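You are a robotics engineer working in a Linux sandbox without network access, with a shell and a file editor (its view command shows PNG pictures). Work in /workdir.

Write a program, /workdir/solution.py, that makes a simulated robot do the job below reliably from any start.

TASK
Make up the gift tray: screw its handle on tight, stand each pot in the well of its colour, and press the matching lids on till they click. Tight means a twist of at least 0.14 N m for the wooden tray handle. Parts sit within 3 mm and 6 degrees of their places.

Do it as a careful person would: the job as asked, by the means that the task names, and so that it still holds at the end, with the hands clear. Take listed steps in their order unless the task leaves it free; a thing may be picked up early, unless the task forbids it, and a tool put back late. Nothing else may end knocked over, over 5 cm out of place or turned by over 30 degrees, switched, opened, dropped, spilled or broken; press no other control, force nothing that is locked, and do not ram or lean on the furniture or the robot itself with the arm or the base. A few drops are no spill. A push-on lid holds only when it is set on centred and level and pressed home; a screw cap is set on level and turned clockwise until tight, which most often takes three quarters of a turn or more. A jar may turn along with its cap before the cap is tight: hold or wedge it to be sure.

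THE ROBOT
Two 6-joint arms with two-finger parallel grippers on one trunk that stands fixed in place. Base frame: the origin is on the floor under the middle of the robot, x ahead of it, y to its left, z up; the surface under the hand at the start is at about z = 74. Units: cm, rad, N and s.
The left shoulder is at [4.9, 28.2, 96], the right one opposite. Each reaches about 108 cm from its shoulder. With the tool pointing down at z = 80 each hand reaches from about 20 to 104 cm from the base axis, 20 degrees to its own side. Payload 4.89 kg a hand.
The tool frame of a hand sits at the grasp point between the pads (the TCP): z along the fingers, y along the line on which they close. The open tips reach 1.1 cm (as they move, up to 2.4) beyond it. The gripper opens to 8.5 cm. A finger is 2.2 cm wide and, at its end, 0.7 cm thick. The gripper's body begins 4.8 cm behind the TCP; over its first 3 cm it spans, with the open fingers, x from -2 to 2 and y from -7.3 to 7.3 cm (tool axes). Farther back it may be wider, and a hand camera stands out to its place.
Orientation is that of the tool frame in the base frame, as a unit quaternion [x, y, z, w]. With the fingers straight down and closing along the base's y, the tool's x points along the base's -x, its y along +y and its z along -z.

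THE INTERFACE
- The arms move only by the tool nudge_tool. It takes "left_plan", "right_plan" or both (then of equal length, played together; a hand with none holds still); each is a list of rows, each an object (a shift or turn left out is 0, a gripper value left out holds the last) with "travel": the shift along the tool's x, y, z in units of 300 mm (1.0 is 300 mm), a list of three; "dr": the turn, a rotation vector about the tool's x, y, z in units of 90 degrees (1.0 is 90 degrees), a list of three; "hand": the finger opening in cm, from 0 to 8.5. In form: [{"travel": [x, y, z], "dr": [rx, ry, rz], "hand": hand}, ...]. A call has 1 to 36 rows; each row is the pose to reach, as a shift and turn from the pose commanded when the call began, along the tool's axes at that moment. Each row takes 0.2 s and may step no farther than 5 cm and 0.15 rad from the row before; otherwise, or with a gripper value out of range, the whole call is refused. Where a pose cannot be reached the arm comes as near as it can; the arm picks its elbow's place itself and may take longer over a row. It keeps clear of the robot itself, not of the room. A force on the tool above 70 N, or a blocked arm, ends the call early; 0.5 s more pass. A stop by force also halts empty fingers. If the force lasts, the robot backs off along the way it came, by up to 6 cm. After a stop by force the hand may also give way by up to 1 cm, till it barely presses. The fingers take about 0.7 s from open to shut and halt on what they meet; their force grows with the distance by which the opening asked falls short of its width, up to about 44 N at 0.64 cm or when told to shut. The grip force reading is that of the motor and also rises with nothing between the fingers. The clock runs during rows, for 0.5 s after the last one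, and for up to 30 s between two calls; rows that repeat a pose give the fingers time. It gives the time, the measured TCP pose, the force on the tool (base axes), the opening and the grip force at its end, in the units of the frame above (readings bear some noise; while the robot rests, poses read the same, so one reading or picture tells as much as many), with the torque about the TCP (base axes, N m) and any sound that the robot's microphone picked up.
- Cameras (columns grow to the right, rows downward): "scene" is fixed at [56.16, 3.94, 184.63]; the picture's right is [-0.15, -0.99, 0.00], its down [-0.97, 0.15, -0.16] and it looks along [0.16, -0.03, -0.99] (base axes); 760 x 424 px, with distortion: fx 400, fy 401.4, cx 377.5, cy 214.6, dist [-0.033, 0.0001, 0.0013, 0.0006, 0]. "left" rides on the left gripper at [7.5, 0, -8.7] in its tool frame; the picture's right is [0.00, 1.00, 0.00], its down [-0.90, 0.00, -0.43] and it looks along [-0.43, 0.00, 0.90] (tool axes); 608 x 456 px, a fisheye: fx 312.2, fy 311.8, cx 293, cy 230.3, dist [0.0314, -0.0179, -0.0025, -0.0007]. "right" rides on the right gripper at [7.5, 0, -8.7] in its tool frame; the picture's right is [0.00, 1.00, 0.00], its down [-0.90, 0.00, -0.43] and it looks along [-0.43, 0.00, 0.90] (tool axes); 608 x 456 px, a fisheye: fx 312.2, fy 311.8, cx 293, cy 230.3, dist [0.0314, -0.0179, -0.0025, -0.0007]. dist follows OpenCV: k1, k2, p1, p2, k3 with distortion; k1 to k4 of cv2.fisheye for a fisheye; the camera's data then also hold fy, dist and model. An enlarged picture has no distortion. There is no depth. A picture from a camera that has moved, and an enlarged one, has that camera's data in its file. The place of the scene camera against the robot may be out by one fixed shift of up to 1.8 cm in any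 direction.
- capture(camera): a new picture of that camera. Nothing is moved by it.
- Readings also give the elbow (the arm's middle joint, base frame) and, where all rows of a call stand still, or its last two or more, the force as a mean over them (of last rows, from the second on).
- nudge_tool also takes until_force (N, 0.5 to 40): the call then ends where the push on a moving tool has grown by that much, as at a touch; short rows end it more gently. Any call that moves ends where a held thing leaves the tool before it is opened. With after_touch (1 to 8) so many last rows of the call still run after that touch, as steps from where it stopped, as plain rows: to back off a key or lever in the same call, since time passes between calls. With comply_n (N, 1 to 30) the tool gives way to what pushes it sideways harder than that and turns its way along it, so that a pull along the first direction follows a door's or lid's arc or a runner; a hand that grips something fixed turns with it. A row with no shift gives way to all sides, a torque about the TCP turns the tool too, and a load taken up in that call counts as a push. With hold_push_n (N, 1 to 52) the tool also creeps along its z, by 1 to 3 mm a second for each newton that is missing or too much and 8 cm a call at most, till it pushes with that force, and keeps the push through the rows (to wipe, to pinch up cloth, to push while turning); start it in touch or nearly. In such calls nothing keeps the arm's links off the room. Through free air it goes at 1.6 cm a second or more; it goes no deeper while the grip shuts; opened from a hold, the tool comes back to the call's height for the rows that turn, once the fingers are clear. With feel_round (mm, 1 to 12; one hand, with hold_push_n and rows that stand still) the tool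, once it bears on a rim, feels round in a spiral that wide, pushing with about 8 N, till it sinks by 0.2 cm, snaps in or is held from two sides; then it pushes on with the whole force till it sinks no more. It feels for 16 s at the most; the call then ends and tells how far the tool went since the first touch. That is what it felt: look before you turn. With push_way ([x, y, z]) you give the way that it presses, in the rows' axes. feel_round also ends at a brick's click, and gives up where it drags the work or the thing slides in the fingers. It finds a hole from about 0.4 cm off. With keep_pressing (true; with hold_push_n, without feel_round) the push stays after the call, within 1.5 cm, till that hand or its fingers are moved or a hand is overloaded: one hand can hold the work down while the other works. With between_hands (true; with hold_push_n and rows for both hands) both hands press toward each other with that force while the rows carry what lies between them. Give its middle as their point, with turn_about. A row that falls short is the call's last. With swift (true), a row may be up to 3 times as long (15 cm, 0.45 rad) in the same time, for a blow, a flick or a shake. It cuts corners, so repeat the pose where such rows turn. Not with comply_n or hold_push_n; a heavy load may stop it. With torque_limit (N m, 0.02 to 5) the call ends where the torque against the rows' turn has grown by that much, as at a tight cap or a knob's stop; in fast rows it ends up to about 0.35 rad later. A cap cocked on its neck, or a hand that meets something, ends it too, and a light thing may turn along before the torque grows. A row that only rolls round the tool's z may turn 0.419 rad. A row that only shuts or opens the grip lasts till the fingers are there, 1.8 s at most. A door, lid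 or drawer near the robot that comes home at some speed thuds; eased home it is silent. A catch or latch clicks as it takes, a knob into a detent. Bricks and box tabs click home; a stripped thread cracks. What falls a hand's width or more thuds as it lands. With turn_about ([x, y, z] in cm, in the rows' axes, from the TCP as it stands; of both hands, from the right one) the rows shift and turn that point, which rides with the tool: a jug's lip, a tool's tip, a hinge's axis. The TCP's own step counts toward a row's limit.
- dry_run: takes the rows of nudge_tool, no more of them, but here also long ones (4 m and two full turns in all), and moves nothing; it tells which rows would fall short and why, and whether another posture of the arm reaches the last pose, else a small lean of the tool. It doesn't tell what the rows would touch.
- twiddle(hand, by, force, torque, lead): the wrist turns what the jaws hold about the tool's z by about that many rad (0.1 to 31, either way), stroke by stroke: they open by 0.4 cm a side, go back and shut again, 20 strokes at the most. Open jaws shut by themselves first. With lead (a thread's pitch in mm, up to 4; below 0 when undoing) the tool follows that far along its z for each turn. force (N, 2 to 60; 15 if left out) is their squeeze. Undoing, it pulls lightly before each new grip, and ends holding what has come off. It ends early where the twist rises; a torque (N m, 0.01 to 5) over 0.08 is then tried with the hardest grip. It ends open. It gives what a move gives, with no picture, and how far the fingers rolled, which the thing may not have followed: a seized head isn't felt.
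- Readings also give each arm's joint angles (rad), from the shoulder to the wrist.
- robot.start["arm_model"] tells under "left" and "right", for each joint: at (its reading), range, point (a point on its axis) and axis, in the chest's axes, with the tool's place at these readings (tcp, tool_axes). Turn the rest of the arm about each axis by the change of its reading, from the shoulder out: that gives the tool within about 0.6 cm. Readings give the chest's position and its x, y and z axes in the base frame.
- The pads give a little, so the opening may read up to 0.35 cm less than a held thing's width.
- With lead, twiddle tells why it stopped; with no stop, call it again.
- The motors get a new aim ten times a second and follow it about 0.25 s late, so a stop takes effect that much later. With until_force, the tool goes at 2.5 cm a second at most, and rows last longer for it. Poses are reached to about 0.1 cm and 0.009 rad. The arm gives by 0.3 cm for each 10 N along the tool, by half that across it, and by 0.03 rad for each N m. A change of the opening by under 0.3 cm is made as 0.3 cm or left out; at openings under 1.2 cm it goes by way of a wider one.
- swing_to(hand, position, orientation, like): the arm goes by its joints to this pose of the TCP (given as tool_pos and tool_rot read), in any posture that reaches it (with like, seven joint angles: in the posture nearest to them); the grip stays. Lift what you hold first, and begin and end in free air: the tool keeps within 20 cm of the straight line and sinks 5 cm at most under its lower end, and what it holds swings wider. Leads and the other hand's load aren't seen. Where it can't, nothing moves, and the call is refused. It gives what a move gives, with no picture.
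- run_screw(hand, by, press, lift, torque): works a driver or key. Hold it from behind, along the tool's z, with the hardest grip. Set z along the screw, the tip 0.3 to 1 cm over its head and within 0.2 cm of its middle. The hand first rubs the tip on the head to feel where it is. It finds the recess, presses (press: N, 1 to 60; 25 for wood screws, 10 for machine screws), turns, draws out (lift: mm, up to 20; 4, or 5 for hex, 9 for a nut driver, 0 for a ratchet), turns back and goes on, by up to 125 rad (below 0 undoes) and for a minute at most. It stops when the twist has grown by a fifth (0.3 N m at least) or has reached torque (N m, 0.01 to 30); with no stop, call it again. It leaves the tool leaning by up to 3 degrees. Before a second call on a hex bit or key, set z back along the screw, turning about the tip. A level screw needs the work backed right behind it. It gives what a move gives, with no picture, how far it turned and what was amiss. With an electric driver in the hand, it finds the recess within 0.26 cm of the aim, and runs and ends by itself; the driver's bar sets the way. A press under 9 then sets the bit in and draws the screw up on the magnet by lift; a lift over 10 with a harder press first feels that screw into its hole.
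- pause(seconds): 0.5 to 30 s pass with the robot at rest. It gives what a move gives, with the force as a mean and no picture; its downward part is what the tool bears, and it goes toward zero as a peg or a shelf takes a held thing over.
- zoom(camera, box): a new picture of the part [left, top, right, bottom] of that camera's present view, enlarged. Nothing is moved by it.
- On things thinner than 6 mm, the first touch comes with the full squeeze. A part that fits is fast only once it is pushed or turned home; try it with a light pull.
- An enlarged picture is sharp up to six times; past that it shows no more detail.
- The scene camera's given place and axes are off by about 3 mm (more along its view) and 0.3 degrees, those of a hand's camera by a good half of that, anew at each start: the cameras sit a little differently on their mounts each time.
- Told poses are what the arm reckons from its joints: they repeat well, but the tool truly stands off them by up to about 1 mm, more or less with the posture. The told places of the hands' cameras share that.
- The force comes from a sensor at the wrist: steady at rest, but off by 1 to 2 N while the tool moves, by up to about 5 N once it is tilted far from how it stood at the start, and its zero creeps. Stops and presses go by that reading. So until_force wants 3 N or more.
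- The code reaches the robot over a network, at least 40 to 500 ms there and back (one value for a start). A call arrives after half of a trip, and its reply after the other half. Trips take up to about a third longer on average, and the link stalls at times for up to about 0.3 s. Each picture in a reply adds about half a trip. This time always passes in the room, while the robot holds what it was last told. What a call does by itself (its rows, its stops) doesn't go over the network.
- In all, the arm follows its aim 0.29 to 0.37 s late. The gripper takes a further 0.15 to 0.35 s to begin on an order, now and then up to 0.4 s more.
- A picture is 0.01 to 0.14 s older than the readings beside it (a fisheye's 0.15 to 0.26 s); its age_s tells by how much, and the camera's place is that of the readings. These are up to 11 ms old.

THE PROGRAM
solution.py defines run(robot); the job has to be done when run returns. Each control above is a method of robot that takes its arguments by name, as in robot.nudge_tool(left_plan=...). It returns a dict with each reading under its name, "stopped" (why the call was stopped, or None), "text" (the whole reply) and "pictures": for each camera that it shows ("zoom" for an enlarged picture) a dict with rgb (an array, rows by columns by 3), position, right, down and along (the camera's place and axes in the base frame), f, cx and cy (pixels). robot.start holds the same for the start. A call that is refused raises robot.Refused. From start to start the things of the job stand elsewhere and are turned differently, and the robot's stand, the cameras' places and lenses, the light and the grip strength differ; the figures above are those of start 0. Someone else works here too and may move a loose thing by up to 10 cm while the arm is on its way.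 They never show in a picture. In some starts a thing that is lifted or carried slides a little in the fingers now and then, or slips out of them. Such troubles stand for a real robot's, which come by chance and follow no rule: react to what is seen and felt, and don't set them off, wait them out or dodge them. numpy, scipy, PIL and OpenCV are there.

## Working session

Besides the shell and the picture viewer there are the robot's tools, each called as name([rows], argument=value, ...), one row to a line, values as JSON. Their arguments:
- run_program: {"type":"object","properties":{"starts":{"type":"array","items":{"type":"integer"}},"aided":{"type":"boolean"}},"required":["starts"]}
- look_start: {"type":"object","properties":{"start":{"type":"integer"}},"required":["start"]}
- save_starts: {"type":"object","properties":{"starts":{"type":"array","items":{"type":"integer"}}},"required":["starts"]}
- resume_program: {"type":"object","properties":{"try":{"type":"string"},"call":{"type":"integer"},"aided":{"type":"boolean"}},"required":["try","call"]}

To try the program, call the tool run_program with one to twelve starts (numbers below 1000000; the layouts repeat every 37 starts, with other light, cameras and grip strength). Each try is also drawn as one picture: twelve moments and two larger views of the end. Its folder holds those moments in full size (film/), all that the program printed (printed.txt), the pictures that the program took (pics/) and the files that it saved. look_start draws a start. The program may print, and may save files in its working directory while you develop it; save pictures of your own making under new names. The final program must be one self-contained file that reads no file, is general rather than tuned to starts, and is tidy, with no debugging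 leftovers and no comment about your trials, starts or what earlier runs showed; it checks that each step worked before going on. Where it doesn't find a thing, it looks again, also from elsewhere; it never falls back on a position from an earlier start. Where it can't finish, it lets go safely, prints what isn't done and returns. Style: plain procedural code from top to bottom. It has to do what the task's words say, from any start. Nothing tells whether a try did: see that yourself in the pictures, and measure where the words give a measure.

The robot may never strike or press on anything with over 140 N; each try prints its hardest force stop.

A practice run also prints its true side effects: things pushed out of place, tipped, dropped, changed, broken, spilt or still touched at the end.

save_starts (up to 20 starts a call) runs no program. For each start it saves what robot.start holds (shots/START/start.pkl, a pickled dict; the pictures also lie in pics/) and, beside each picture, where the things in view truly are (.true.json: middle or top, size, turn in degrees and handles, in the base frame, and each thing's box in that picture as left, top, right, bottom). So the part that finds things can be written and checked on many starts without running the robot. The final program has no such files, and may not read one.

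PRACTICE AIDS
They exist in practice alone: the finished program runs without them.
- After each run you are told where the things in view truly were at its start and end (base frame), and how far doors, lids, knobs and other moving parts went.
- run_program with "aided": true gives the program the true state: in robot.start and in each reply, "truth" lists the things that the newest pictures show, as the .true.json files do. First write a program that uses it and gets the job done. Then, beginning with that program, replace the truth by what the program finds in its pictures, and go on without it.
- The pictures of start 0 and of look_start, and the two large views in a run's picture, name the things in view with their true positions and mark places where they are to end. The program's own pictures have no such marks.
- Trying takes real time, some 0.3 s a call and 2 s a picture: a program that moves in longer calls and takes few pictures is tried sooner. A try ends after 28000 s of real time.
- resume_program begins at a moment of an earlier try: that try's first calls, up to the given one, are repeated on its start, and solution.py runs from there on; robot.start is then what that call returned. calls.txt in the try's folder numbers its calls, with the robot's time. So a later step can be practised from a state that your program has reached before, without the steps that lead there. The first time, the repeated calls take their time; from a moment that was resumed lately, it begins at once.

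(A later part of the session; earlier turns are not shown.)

View /workdir/ends_039_0.jpg

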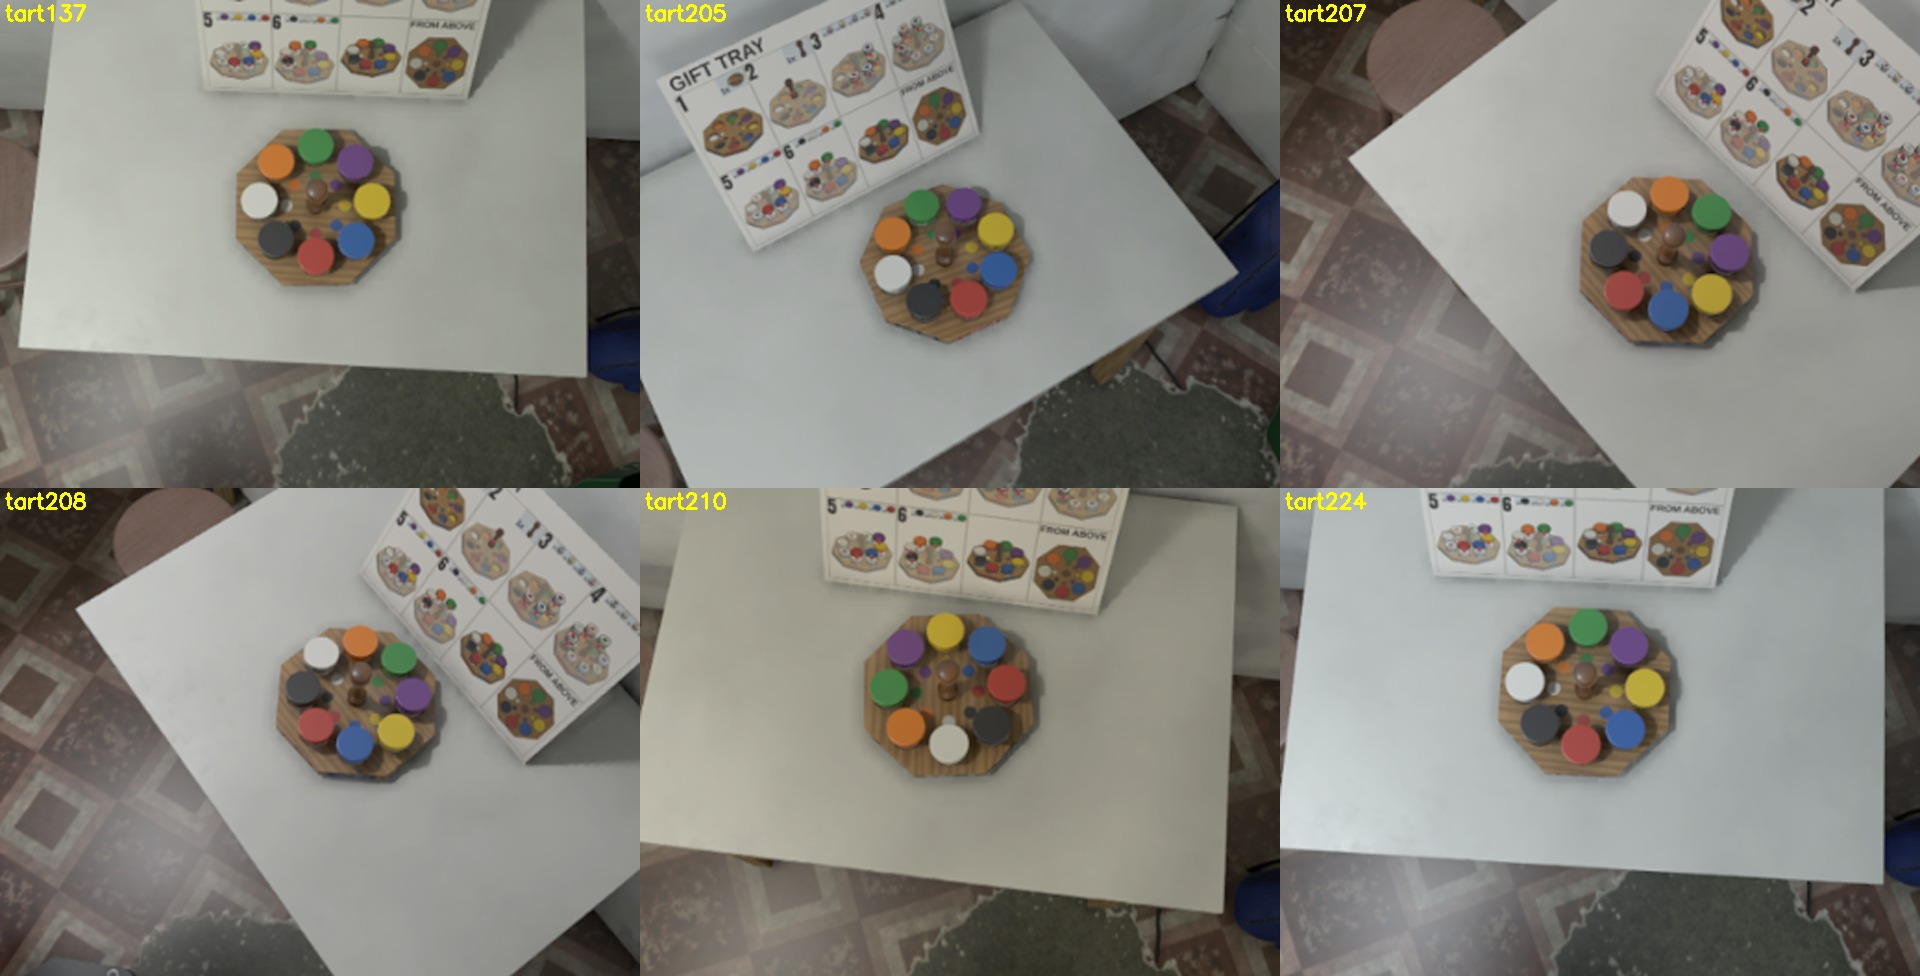

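View /workdir/ends_039_1.jpg

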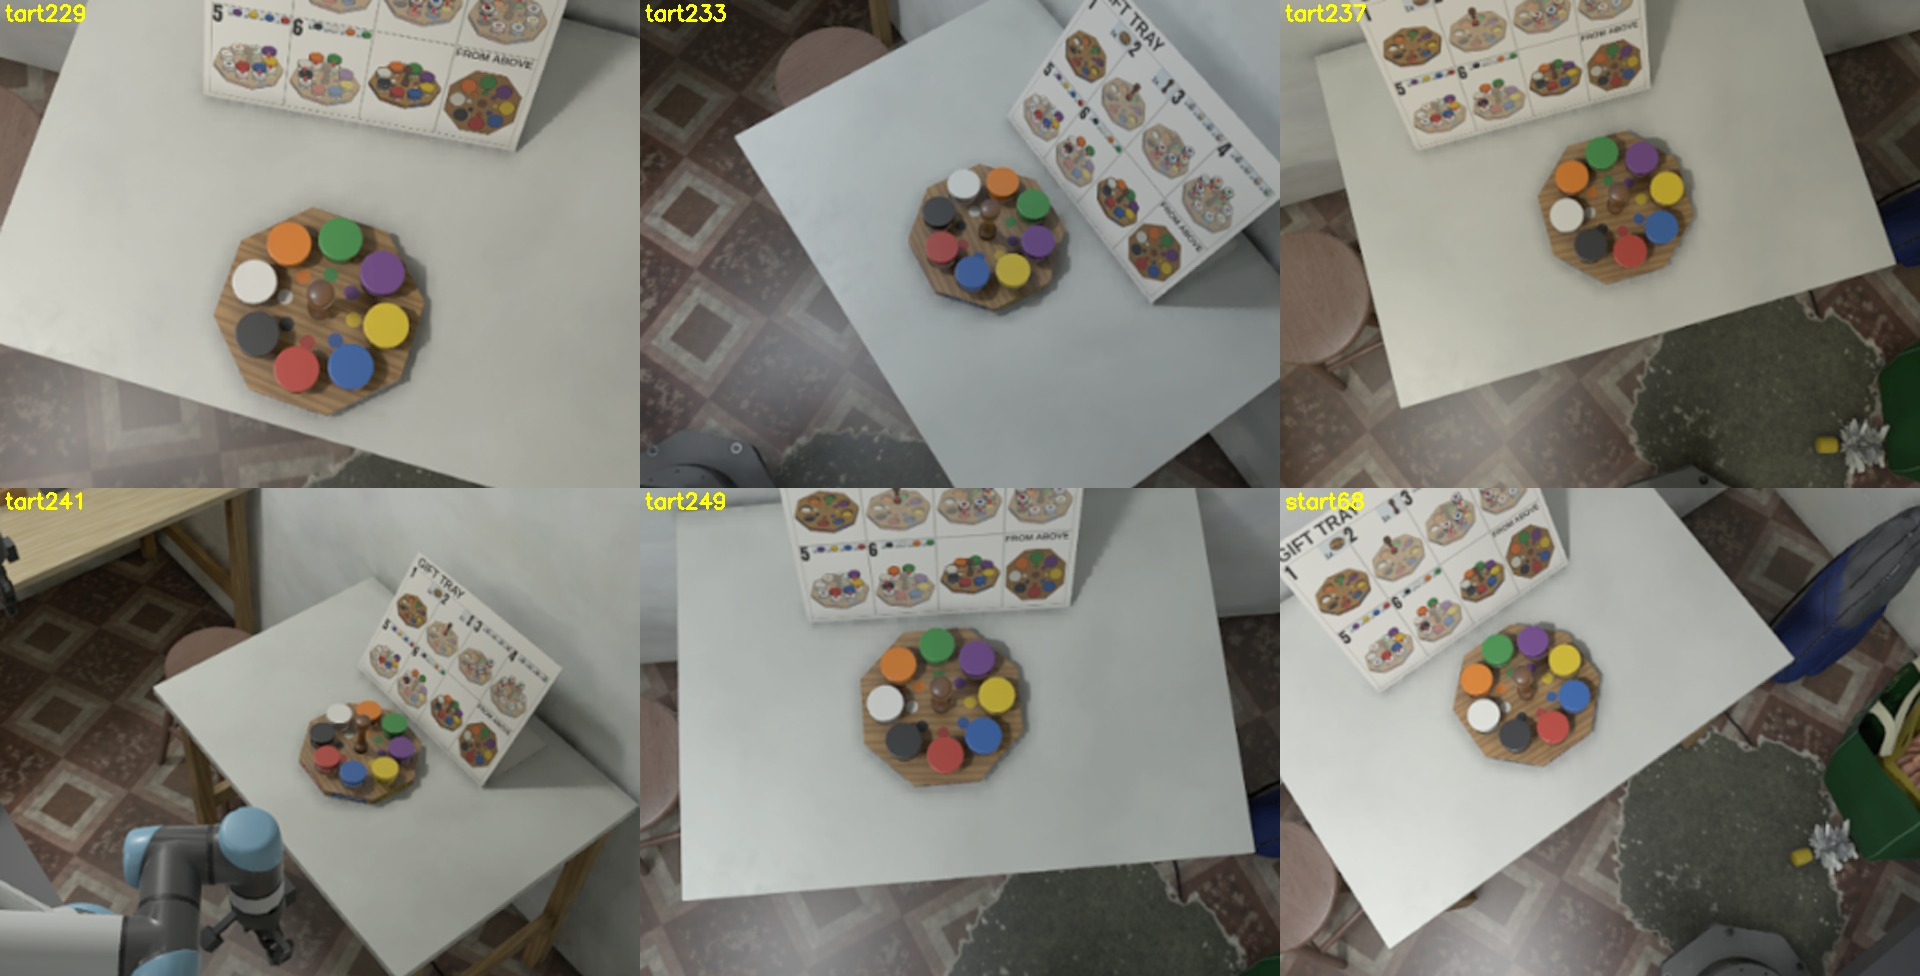

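```bash
cd /workdir; cat src/1_model.py src/2_see.py
```

```text
"""Makes up the gift tray: screws the handle on, stands the pots in their wells, presses the lids on.

Units are cm, rad and N. A pose is a 4 x 4 matrix. The handle, the pots and the lids are round
about their own z, which starts at their foot; the tray's frame lies in the middle of its top.
"""
import itertools
from collections import Counter

import cv2
import numpy as np
from scipy.ndimage import maximum_filter
from scipy.optimize import least_squares, linear_sum_assignment
from scipy.sparse import coo_array
from scipy.sparse.csgraph import dijkstra
from scipy.spatial import cKDTree
from scipy.spatial.transform import Rotation

X, Y, Z = np.eye(3)
ORIGIN = np.zeros(3)
SIDES = {'left': 1, 'right': -1}

# The furniture and the tray.
TABLE_TOP, TABLE_DEPTH, TABLE_WIDTH = 74.0, 64.0, 87.0
CARD_WIDTH, CARD_HEIGHT, CARD_LEAN = 42.0, 24.0, 0.7
TRAY_TOP, TRAY_RADIUS, STUD_TOP = 76.0, 13.2, 78.3
DOT_RING, DOT_RADIUS, WELL_RING = 4.54, 0.95, 8.52

# The colours, in the order of the card, with rough RGB values.
COLOURS = {'purple': (95, 50, 125), 'yellow': (215, 175, 40), 'blue': (45, 90, 175), 'red': (180, 45, 45),
           'black': (45, 45, 48), 'white': (210, 210, 205), 'orange': (215, 105, 35), 'green': (55, 130, 65)}
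PLAIN_TINTS = np.log(np.array(list(COLOURS.values())) + 10)
WOOD = (80, 49, 32)
HANDLE = ('handle', 'wooden')
PARTS = [HANDLE] + [(kind, colour) for kind in ('pot', 'lid') for colour in COLOURS]

# Each kind of part: its radius along its axis, and the height of its foot over the tray's top when seated.
PROFILE = {'handle': np.array([(0, 1.5), (1.6, 1.5), (2.2, 0.88), (3.7, 0.82), (5.15, 0.78), (6.9, 0.98),
                               (7.72, 1.6), (9.4, 1.6), (9.6, 1.5), (9.9, 0.85)]),
           'pot': np.array([(0, 2.1), (4.25, 2.37)]),
           'lid': np.array([(0, 2.73), (1.1, 2.73), (1.22, 2.62)])}
LENGTH = {kind: profile[-1, 0] for kind, profile in PROFILE.items()}
SEAT_HEIGHT = {'handle': 0.0, 'pot': -1.27, 'lid': 2.12}

# The slants of its axis at which each kind lies still, and one from which a lid on its edge drops right side up.
RESTS = {'handle': (1.559, 0), 'pot': (1.51, 0), 'lid': (0, np.pi)}
ON_EDGE = 1.2

# For each kind: its width, the opening that passes round it, and the opening asked to hold it.
WIDTH = {'handle': 3.2, 'pot': 4.6, 'lid': 5.44}
OPENING = {'handle': 4.8, 'pot': 6.0, 'lid': 6.5}
SQUEEZE = {'handle': 2.4, 'pot': 4.0, 'lid': 4.9}

# The angles to which a held part may swing between the fingers by its own weight.
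SWINGS = {'handle': (-0.25, 0, 0.25), 'pot': (0,), 'lid': (0,)}

# How high a load is carried over the table, and how high anything passes over other things.
CARRY_HEIGHT, OVERHEAD = 2.0, 1.2
HOVER = {'handle': 3.6, 'pot': 2.5, 'lid': 2.4}

# The reach that an arm has to have to spare above the handle to screw it on.
SPARE_REACH = 0.7

# The least score at which a part counts as found, from high above and from near by.
FAR_SCORE = {'handle': 0.38, 'pot': 0.3, 'lid': 0.36}
NEAR_SCORE = {'handle': 0.26, 'pot': 0.29, 'lid': 0.46}

state = {}      # the robot, its last reading and its cameras
things = {}     # the pose of the table, the card, the tray and each part that has been found
loads = {}      # for a hand that holds a part: the part and its pose in the tool's frame
seated = set()  # parts that sit in their places
done = set()    # parts that also are tight or have clicked


# ---------------------------------------------------------------- geometry

def shift(vector):
    vector = np.asarray(vector, float)
    pose = np.tile(np.eye(4), vector.shape[:-1] + (1, 1))
    pose[..., :3, 3] = vector
    return pose


def turn(axis, angle=1.0):
    vector = np.multiply.outer(angle, axis)
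    pose = shift(0 * vector)
    pose[..., :3, :3] = Rotation.from_rotvec(vector).as_matrix()
    return pose


def placed(pose, points):
    return points @ pose[..., :3, :3].swapaxes(-1, -2) + pose[..., None, :3, 3]


def place(pose):
    return pose[..., :3, 3]


def rotation_vector(pose):
    return Rotation.from_matrix(pose[..., :3, :3]).as_rotvec()


def slant(pose):
    """The angle between a pose's z and the vertical."""
    return np.arccos(np.clip(pose[2, 2], -1, 1))


def apart(a, b):
    return np.linalg.norm((place(a) - place(b))[..., :2], axis=-1)


def middle_of(kind, pose):
    return place(pose @ shift(LENGTH[kind] / 2 * Z))


def circle(radius, centre=ORIGIN, count=48):
    angles = np.arange(count) * 2 * np.pi / count
    return centre + radius * np.stack([np.cos(angles), np.sin(angles), 0 * angles], -1)


def rings(circles, count):
    """A wire shape: short strokes along level circles, each given by its radius and centre."""
    points = np.array([circle(radius, centre, count) for radius, centre in circles])
    along = np.roll(points, -1, 1) - np.roll(points, 1, 1)
    return np.stack([points, points + along / 100], 2).reshape(-1, 2, 3)


def lines(corners, count):
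    """A wire shape: short strokes along the lines from corner to corner."""
    corners = np.array(corners, float)
    shares = ((np.arange(count) + 0.5) / count)[:, None] + [0, 0.001]
    return np.vstack([a + shares[..., None] * (b - a) for a, b in zip(corners, corners[1:])])


def solid(profile):
    """A solid shape: a stack of circles."""
    heights = np.union1d(profile[:, 0], np.arange(0, profile[-1, 0], 0.15))
    return np.array([circle(np.interp(h, *profile.T), h * Z, 90) for h in heights])


def arcs(*circles):
    """Strokes along circles for a camera that lies toward x, and from which end of the axis each stroke shows.

    Each circle has a height, a radius and a mark for its near and its far half: 1 shows from the top end,
    -1 from the foot end, 0 from both and None never.
    """
    circles = np.array(circles, float)
    strokes = rings([(radius, height * Z) for height, radius in circles[:, :2]], 22)
    marks = np.where(circle(1, count=22)[:, 0] > 0, circles[:, 2:3], circles[:, 3:]).ravel()
    return strokes[np.isfinite(marks)], marks[np.isfinite(marks)]


def sketch(kind, *circles):
    """These arcs together with the two flanks of a part."""
    strokes, marks = arcs(*circles)
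    heights = np.arange(0.2, LENGTH[kind] - 0.1, 0.4)[:, None] + [0, 0.006]
    radii = np.interp(heights, *PROFILE[kind].T)
    flanks = np.vstack([np.stack([0.14 * radii, side * radii, heights], -1) for side in (0.99, -0.99)])
    return np.vstack([strokes, flanks]), np.append(marks, np.zeros(len(flanks)))


def middle_height(kind, tilts):
    """How high the middle of a slanted part is above its lowest point."""
    heights, radii = PROFILE[kind].T
    outer = np.multiply.outer
    return np.max(outer(np.sin(tilts), radii) + outer(np.cos(tilts), LENGTH[kind] / 2 - heights), -1)


def resting(kind, tilt, yaws=(0,)):
    """The poses of a slanted part that touches the floor with its middle over the origin."""
    return turn(Z, np.array(yaws)) @ shift(middle_height(kind, tilt) * Z) @ turn(Y, tilt) @ shift(-LENGTH[kind] / 2 * Z)


BODY = {kind: solid(profile) for kind, profile in PROFILE.items()}
OUTLINE = {kind: body[[*range(0, len(body) - 4, 8), -1], ::6].reshape(-1, 3) for kind, body in BODY.items()}
DOT_PLACES = circle(DOT_RING, count=8)
DOT = rings([(DOT_RADIUS, ORIGIN)], 40)
DOTS = rings([(DOT_RADIUS, centre) for centre in DOT_PLACES], 20)
WELL_PLACES = circle(WELL_RING, count=8)
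TRAY_NEAR = np.vstack([DOTS, rings([(2.34, centre - 0.15 * Z) for centre in WELL_PLACES], 24)])
TRAY = np.vstack([DOTS[::2], lines(circle(TRAY_RADIUS, count=16)[[*range(1, 16, 2), 1]], 10)])
TABLE = lines([(x, y * TABLE_WIDTH / 2, 0) for x, y in ((40, 1), (0, 1), (0, -1), (40, -1))], 30)
CARD = lines([(0, CARD_WIDTH / 2, 0), (0, -CARD_WIDTH / 2, 0)], 60)
LOOKS = {'handle': BODY['handle'], 'lid': BODY['lid'],
         'pot': rings([(radius, 4.25 * Z) for radius in (1.105, 2.22, 2.37)], 40)}
FAR_LOOKS = dict(LOOKS, pot=rings([(radius, 4.25 * Z) for radius in (1.105, 2.1)], 40))
SKETCH = {'handle': sketch('handle', (0, 1.5, 0, -1), (1.6, 1.5, None, 1), (7.72, 1.6, None, -1), (9.5, 1.55, None, 1)),
          'pot': sketch('pot', (0, 2.1, 0, -1), (1.76, 2.25, 0, None), (3.05, 2.33, 0, None), (4.03, 2.37, 0, None),
                        (4.25, 2.38, 0, 1), (4.25, 2.22, 1, 1), (4.25, 1.105, 1, 1)),
          'lid': sketch('lid', (0.03, 2.72, 0, -1), (1.19, 2.72, 0, 1))}
PAINT = {'handle': arcs((0.8, 0.4, 0, None), (4.5, 0.4, 0, None), (8.5, 0.4, 0, None)),
         'pot': arcs((2, 2.27, 0, None), (2.8, 2.32, 0, None), (4.25, 0.7, 1, 1)),
         'lid': arcs((0.6, 2.2, 0, 0), (0.6, 1.2, 0, None))}
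HOLLOW = arcs((0.2, 2.45, None, 0), (0.45, 2.2, None, 0), (1.1, 2.3, None, 0))
DOWN = turn(Y, np.pi)
SPINS = turn(Z, np.radians(np.arange(0, 360, 4)))

# The ways to put a part on the table, the best first. From each of them it can be taken on to the one before.
COMPASS = np.radians(np.arange(0, 360, 30))
STANCES = {'handle': [resting('handle', RESTS['handle'][0], COMPASS)],
           'pot': [resting('pot', 0), resting('pot', RESTS['pot'][0], COMPASS[5:8])],
           'lid': [resting('lid', 0), resting('lid', ON_EDGE, COMPASS), resting('lid', np.pi)]}


# ---------------------------------------------------------------- pictures

def posed(picture):
    """The picture with its camera's place and axes as one pose."""
    pose = shift(picture['position'])
    pose[:3, :3] = np.transpose([picture['right'], picture['down'], picture['along']])
    return dict(picture, pose=pose)


def project(picture, points):
    x, y, z = np.moveaxis((points - place(picture['pose'])) @ picture['pose'][:3, :3], -1, 0)
    scale = 1 / np.maximum(z, 1e-3)
    if picture.get('model') == 'fisheye':
        r = np.hypot(x, y) + 1e-9
        angle = np.arctan2(r, z)
        scale = angle * np.polyval([*picture['dist'][::-1], 1], angle ** 2) / r
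    fx, fy = picture['f'], picture.get('fy', picture['f'])
    return np.stack([fx * scale * x + picture['cx'], fy * scale * y + picture['cy']], -1)


def back_project(view, pixels, height):
    """The points at a given height that a pinhole picture shows at these pixels."""
    flat = (pixels - np.array([view['cx'], view['cy']])) / view['f']
    rays = flat @ view['pose'][:3, :2].T + view['pose'][:3, 2]
    return place(view['pose']) + rays * (height - view['pose'][2, 3]) / rays[..., 2:]


def sample(image, pixels):
    pixels = np.asarray(pixels, np.float32)
    return cv2.remap(image, pixels[..., 0], pixels[..., 1], cv2.INTER_LINEAR)


def pixels_per_cm(picture, pose):
    return picture['f'] / np.linalg.norm(place(pose) - place(picture['pose']))


def shadow(picture, body, pose):
    """The mask of the pixels that a solid covers."""
    mask = np.zeros(picture['rgb'].shape[:2], np.uint8)
    pixels = np.round(np.clip(project(picture, placed(pose, body)), -5000, 5000) * 8).astype(np.int32)
    for low, high in zip(pixels, pixels[1:]):
        cv2.fillConvexPoly(mask, cv2.convexHull(np.vstack([low, high])), 1, shift=3)
    return mask


def contour(picture, shape, pose):
    """The points of a shape that show as edges, and the direction across each edge in the picture."""
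    pixels = project(picture, placed(pose, shape))
    if shape.shape[1] == 2:
        points, normals = shape[:, 0], (pixels[:, 1] - pixels[:, 0])[:, ::-1] * [1, -1]
    else:
        soft = cv2.GaussianBlur(shadow(picture, shape, pose).astype(np.float32), (0, 0), 2)
        normals = np.stack([sample(cv2.Sobel(soft, -1, *d), pixels) for d in ((1, 0), (0, 1))], -1)
        depth = sample(soft, pixels)
        rim = np.argwhere((depth < 0.72) & (np.linalg.norm(normals, axis=-1) > 0.5))
        rim = rim[np.argsort(depth[tuple(rim.T)])]
        cells = pixels[tuple(rim.T)] // max(3, 0.2 * pixels_per_cm(picture, pose))
        keep = tuple(rim[np.unique(cells, axis=0, return_index=True)[1]].T)
        points, normals = shape[keep], normals[keep]
    return points, (normals / np.linalg.norm(normals, axis=1, keepdims=True)).astype(np.float32)


def slopes(picture, blur):
    """The change of each colour along the rows and the columns, as a share of the brightness round about."""
    image = picture['rgb'].astype(np.float32)
    smooth, around = cv2.GaussianBlur(image, (0, 0), blur), cv2.blur(image, (int(blur * 12) | 1,) * 2) + 25
    return [cv2.Sobel(smooth, -1, *d, scale=blur * 2.5 / 8) / around for d in ((1, 0), (0, 1))]


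def edge_score(gx, gy, nx, ny):
    """Near 1 where the colour changes along the normal, near 0 where it is even, else below 0."""
    across = np.linalg.norm(gx * nx + gy * ny, axis=-1)
    along = np.linalg.norm(gy * nx - gx * ny, axis=-1)
    return (across - along) / (across + along + 0.15)


def match(picture, shape, pose, shifts, turns=(), steps=(0.15, 0.05, 0.015), hidden=None):
    """Fits a shape to the picture's edges, from coarse to fine, and gives its pose and a score.

    shifts and turns list the directions and axes in which it is free, each with its range.
    """
    spans = [span for _, span in [*shifts, *turns]]
    middle = shape.mean((0, 1))
    lever = np.sqrt(np.mean(np.sum((shape - middle) ** 2, -1)))
    for step in steps:
        points, normals = contour(picture, shape, pose)
        if hidden is not None and len(points):
            free = sample(1 - hidden, project(picture, placed(pose, points))[None])[0] > 0
            points, normals = points[free], normals[free]
        if len(points) < 12:
            return pose, 0.0
        sizes = [step] * len(shifts) + [step / lever] * len(turns)
        grid = np.array(list(itertools.product(*[np.arange(-np.ceil(span / size), np.ceil(span / size) + 1) * size
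                                                 for span, size in zip(spans, sizes)])))
        pivot = placed(pose, middle)[0]
        poses = shift(-pivot) @ pose
        for (axis, _), angles in zip(turns, grid.T[len(shifts):]):
            poses = turn(axis, angles) @ poses
        poses = shift(pivot + grid[:, :len(shifts)] @ np.array([way for way, _ in shifts])) @ poses
        gx, gy = slopes(picture, max(1.2, 0.6 * step * pixels_per_cm(picture, pose)))
        scores = []
        for part in np.array_split(poses, len(poses) // 3000 + 1):
            pixels = project(picture, placed(part, points))
            scores.extend(edge_score(sample(gx, pixels), sample(gy, pixels), normals[:, :1], normals[:, 1:]).mean(1))
        pose, spans = poses[np.argmax(scores)], [1.3 * size for size in sizes]
    return pose, float(np.max(scores))


def level(span):
    return [(X, span), (Y, span)]


# ---------------------------------------------------------------- finding things on the whole table

def merit(picture, points):
    """How well a picture shows these points: best right under its camera, not at all beyond its borders."""
    pixels = project(picture, points)
    inside = np.minimum(pixels, picture['rgb'].shape[1::-1] - pixels - 1).min(-1)
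    aside = np.linalg.norm((points - place(picture['pose']))[..., :2], axis=-1)
    return np.clip(inside / 60, 0, 1) ** 2 * np.exp(-(aside / 12) ** 2)


def top_view(pictures, height):
    """Joins pictures into a plan of the level at this height, as if seen from far above."""
    view = posed({'position': [80, 0, height + 1000], 'right': -Y, 'down': -X, 'along': -Z,
                  'f': 8000, 'cx': 520, 'cy': 300})
    ground = back_project(view, np.stack(np.meshgrid(range(1040), range(540)), -1), height)
    total, weights = 0, 1e-30
    for picture in pictures:
        weight = merit(picture, ground)[..., None]
        total, weights = total + weight * sample(picture['rgb'], project(picture, ground)), weights + weight
    return dict(view, rgb=(total / weights).astype(np.float32))


def search(view, shape, stances):
    """The places in a plan where a shape that stands in any of these ways fits, the best first."""
    gx, gy = slopes(view, 1.5)
    edges = [edge_score(gx, gy, float(np.cos(a)), float(np.sin(a))) for a in np.arange(16) * np.pi / 16]
    maps, middles = [], []
    for stance in stances:
        points, normals = contour(view, shape, shift(80 * X) @ stance)
        points = placed(stance, points)
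        offsets = np.round(project(view, points) - project(view, points.mean(0))).astype(int)
        bins = np.round(np.arctan2(normals[:, 1], normals[:, 0]) / np.pi * 16).astype(int) % 16
        maps.append(sum(np.roll(edges[k], -offset[::-1], (0, 1)) for k, offset in zip(bins, offsets)) / len(points))
        middles.append(points.mean(0))
    best = np.max(maps, 0)
    peaks = np.argwhere(best == maximum_filter(best, 25))
    for row, column in peaks[np.argsort(-best[tuple(peaks.T)])]:
        k = np.argmax([scores[row, column] for scores in maps])
        yield shift(back_project(view, np.array([column, row]), middles[k][2]) - middles[k]) @ stances[k]


def room_on_table(points):
    """How far these points lie inside the table's edges and clear of the card."""
    x, y, _ = np.moveaxis(points - place(things['table']), -1, 0)
    card = (points - place(things['card'])) @ things['card'][:3, :3]
    return np.min([x, TABLE_DEPTH - x, TABLE_WIDTH / 2 - abs(y),
                   np.maximum(-card[..., 0], abs(card[..., 1]) - CARD_WIDTH / 2)], 0)


def colour_at(picture, pose, centre, radius):
    points = np.array([circle(share * radius, centre, 12) for share in (0.3, 0.7, 1)])
    return np.log(np.median(sample(picture['rgb'], project(picture, placed(pose, points))), (0, 1)) + 10)


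def colour_gap(a, b):
    """How unlike two colours are; brightness counts for less than hue."""
    brighter = np.mean(a - b, -1)
    return np.linalg.norm(a - b - brighter[..., None], axis=-1) + 0.4 * abs(brighter)


def tint_of(side, colour):
    """How a colour looks to a hand's camera."""
    dots = state['tints'][side]
    if colour in COLOURS:
        return dots[state['wells'][colour]]
    return np.log(np.array(WOOD) + 10) + dots.mean(0) - PLAIN_TINTS.mean(0)


def find_tray(pictures):
    """Finds the tray and, once the colours of its dots are known, which way round it lies."""
    view = top_view(pictures, TRAY_TOP)
    stances = shift(TRAY_TOP * Z) @ turn(Z, np.radians(np.arange(0, 45, 3)))
    pose, score = match(view, TRAY, next(search(view, TRAY, stances)), level(0.4), [(Z, 0.05)])
    if score < 0.2:
        raise RuntimeError('the tray is not to be seen')
    dots = np.array([colour_at(view, pose, centre, 0.6) for centre in DOT_PLACES])
    misfits = [sum(colour_gap(np.roll(dots, -k, 0), tints).sum() for tints in state['tints'].values())
               for k in range(8)]
    set_tray(pose @ turn(Z, np.argmin(misfits) * np.pi / 4))


def set_tray(pose):
    for part in seated:
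        things[part] = pose @ np.linalg.inv(things['tray']) @ things[part]
    things['tray'] = pose


def seat(part):
    kind, colour = part
    centre = ORIGIN if kind == 'handle' else WELL_PLACES[state['wells'][colour]]
    return things['tray'] @ shift(centre + SEAT_HEIGHT[kind] * Z)


def find_furniture(pictures):
    view = top_view(pictures, TABLE_TOP)
    x, y, _ = place(things['tray'])
    table, _ = match(view, TABLE, shift([x - 22, y, TABLE_TOP]), [(X, 14), (Y, 22)], [(Z, 0.03)], (0.5, 0.15))
    card, _ = match(view, CARD, table @ shift(42 * X), level(7), [(Z, 0.15)], (0.3, 0.1))
    things.update(table=table, card=card)


def is_vacant(point):
    """Whether a point lies over the table, beside the tray and away from the parts that are known."""
    known = [middle_of(part[0], things[part]) for part in PARTS if part in things]
    return (room_on_table(point) > 0 and apart(shift(point), things['tray']) > TRAY_RADIUS
            and apart(shift(point), shift([ORIGIN, *known])).min() > 3.5)


def find_parts(pictures, kind):
    """Finds the loose parts of one kind and tells them apart by colour. An unsure find is only kept as a hint."""
    sought = [part for part in PARTS if part[0] == kind and part not in things]
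    if not sought:
        return
    shape, lying = FAR_LOOKS[kind], kind == 'handle'
    stances = resting(kind, RESTS[kind][0], np.arange(48) * np.pi / 24) if lying else resting(kind, 0)
    stances = shift(TABLE_TOP * Z) @ stances
    view = top_view(pictures, placed(stances[0], shape)[..., 2].mean())
    spots = (pose for pose in search(view, shape, stances) if is_vacant(middle_of(kind, pose)))
    found = []
    for pose in itertools.islice(spots, len(sought) + 4):
        picture = max(pictures, key=lambda picture: merit(picture, middle_of(kind, pose)))
        pose, score = match(picture, shape, pose, level(0.6), [(Z, 0.08)] * lying, (0.15, 0.05))
        seen = colour_at(picture, pose, LENGTH[kind] * Z, 0.7)
        found.append((pose, [score - 0.5 * (not lying) * colour_gap(seen, tint_of(picture['side'], colour))
                             for _, colour in sought]))
    scores = np.transpose([scores for _, scores in found])
    for i, j in zip(*linear_sum_assignment(-scores)):
        record = things if scores[i, j] > FAR_SCORE[kind] else state['hints']
        record[sought[i]] = found[j][0]


# ---------------------------------------------------------------- finding one part, however it lies

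def facing(picture, kind, middles, axes):
    """The poses of a part with these middles and axes and its x toward the camera, and how far its top faces that."""
    toward = place(picture['pose']) - middles
    across = np.cross(axes, toward)
    across /= np.linalg.norm(across, axis=-1, keepdims=True)
    poses = shift(middles - axes * LENGTH[kind] / 2)
    poses[..., :3, :3] = np.stack([np.cross(across, axes), across, axes], -1)
    return poses, np.sum(toward * axes, -1, keepdims=True) / np.linalg.norm(toward, axis=-1, keepdims=True)


def stroke_scores(picture, gradients, drawing, poses, above):
    """How well the strokes that show lie on the picture's edges, for each pose."""
    strokes, marks = drawing
    starts, ends = [project(picture, placed(poses, strokes[:, k])).astype(np.float32) for k in (0, 1)]
    lengths = np.linalg.norm(ends - starts, axis=-1) + 1e-9
    dx, dy = np.moveaxis((ends - starts) / lengths[..., None], -1, 0)[..., None]
    scores = edge_score(*[sample(gradient, starts) for gradient in gradients], dy, -dx)
    return np.average(scores, 1, lengths * np.clip((marks == 0) + 2 * marks * above, 0, 1))


def likeness(picture, tint, kind, middles, axes, step):
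    """How well each guess at a part's middle and axis agrees with a picture's edges and with the part's colour."""
    blur = max(1.2, 0.6 * step * pixels_per_cm(picture, shift(middles.mean(0))))
    gradients = slopes(picture, blur)
    colours = np.log(cv2.GaussianBlur(picture['rgb'].astype(np.float32), (0, 0), 2) + 10)
    paint = cv2.GaussianBlur(np.exp(-(colour_gap(colours, tint) / 0.4) ** 2), (0, 0), blur)
    spots, marks = PAINT[kind]
    scores = []
    for batch in np.array_split(np.arange(len(axes)), len(axes) // 2000 + 1):
        poses, above = facing(picture, kind, middles[batch], axes[batch])
        painted = np.average(sample(paint, project(picture, placed(poses, spots[:, 0]))), 1, marks * above >= 0)
        scores.extend(stroke_scores(picture, gradients, SKETCH[kind], poses, above) * np.minimum(0.3 + 2 * painted, 1))
    return np.array(scores)


def guesses(kind, point, count=70000):
    """Middles and axes of a part that lies or leans anywhere round a point."""
    random = state['random']
    tilts = np.where(random.random(count) < 0.4, np.arccos(random.uniform(-1, 1, count)),
                     random.choice(RESTS[kind], count, p=(0.85, 0.15)))
    middles = point + random.uniform(-11, 11, (count, 3))
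    by_tray = apart(shift(middles), things['tray']) < TRAY_RADIUS + 1
    floors = TABLE_TOP + by_tray * random.uniform(0, 5 if kind == 'lid' else 2.3, count)
    middles[:, 2] = floors + middle_height(kind, tilts)
    return middles, (turn(Z, random.uniform(0, 2 * np.pi, count)) @ turn(Y, tilts))[:, :3, 2]


def settled(kind, middle, axis):
    """The pose of a part; where it is about at rest on the table or the tray, exactly that."""
    tilt, yaw = np.arccos(axis[2]), np.arctan2(axis[1], axis[0])
    for floor, rest in itertools.product((TABLE_TOP, TRAY_TOP), RESTS[kind]):
        pose = shift([*middle[:2], floor]) @ resting(kind, rest, [yaw])[0]
        if abs(tilt - rest) < 0.12 and abs(middle_of(kind, pose)[2] - middle[2]) < 0.3:
            return pose
    return shift(middle) @ turn(Z, yaw) @ turn(Y, tilt) @ shift(-LENGTH[kind] / 2 * Z)


def shows_hollow(picture, middle, axis):
    """Above 0 where the picture speaks for a lid's open side facing along this axis, below 0 for the other way."""
    above = facing(picture, 'lid', middle, axis)[1][0]
    seen_face = facing(picture, 'lid', middle[None], np.sign(above) * axis[None])
    return above * (stroke_scores(picture, slopes(picture, 1.2), HOLLOW, *seen_face)[0] - 0.18)


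def fit_anyhow(pictures, tint, kind, point):
    """The pose and the score of a part in several pictures. The best of many guesses are refined step by step."""
    taken = cKDTree([ORIGIN] + [middle_of(part[0], things[part]) for part in PARTS if part in things])
    middles, axes = [values[None] for values in guesses(kind, point)]
    for step, keep in zip(np.geomspace(0.4, 0.02, 12), np.geomspace(400, 8, 12).astype(int)):
        perched = (kind == 'pot') & (axes[..., 2] < -0.5) & (middles[..., 2] > TABLE_TOP + 2.3)
        doubts = (taken.query(middles)[0] < (2.5 if kind == 'pot' else 1.5)) + 0.12 * perched
        scores = np.mean([likeness(picture, tint, kind, middles.reshape(-1, 3), axes.reshape(-1, 3), step)
                          for picture in pictures], 0).reshape(doubts.shape) - doubts
        columns = np.argsort(-scores.max(0))[:keep]
        best = scores.argmax(0)[columns], columns
        noise = state['random'].normal(0, 0.6 * step, (2, min(6000 // keep, 200), keep, 3))
        noise[:, 0] = 0
        middles, axes = middles[best] + noise[0], axes[best] + noise[1] / 2.5
        axes /= np.linalg.norm(axes, axis=-1, keepdims=True)
        axes[1::6] *= -1
        middles[..., 2] = np.maximum(middles[..., 2], TABLE_TOP - 0.08 + middle_height(kind, np.arccos(axes[..., 2])))
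    middle, axis = middles[0, 0], axes[0, 0]
    if kind == 'lid' and sum(shows_hollow(picture, middle, axis) for picture in pictures) > 0:
        axis = -axis
    return settled(kind, middle, axis), scores.max()
```

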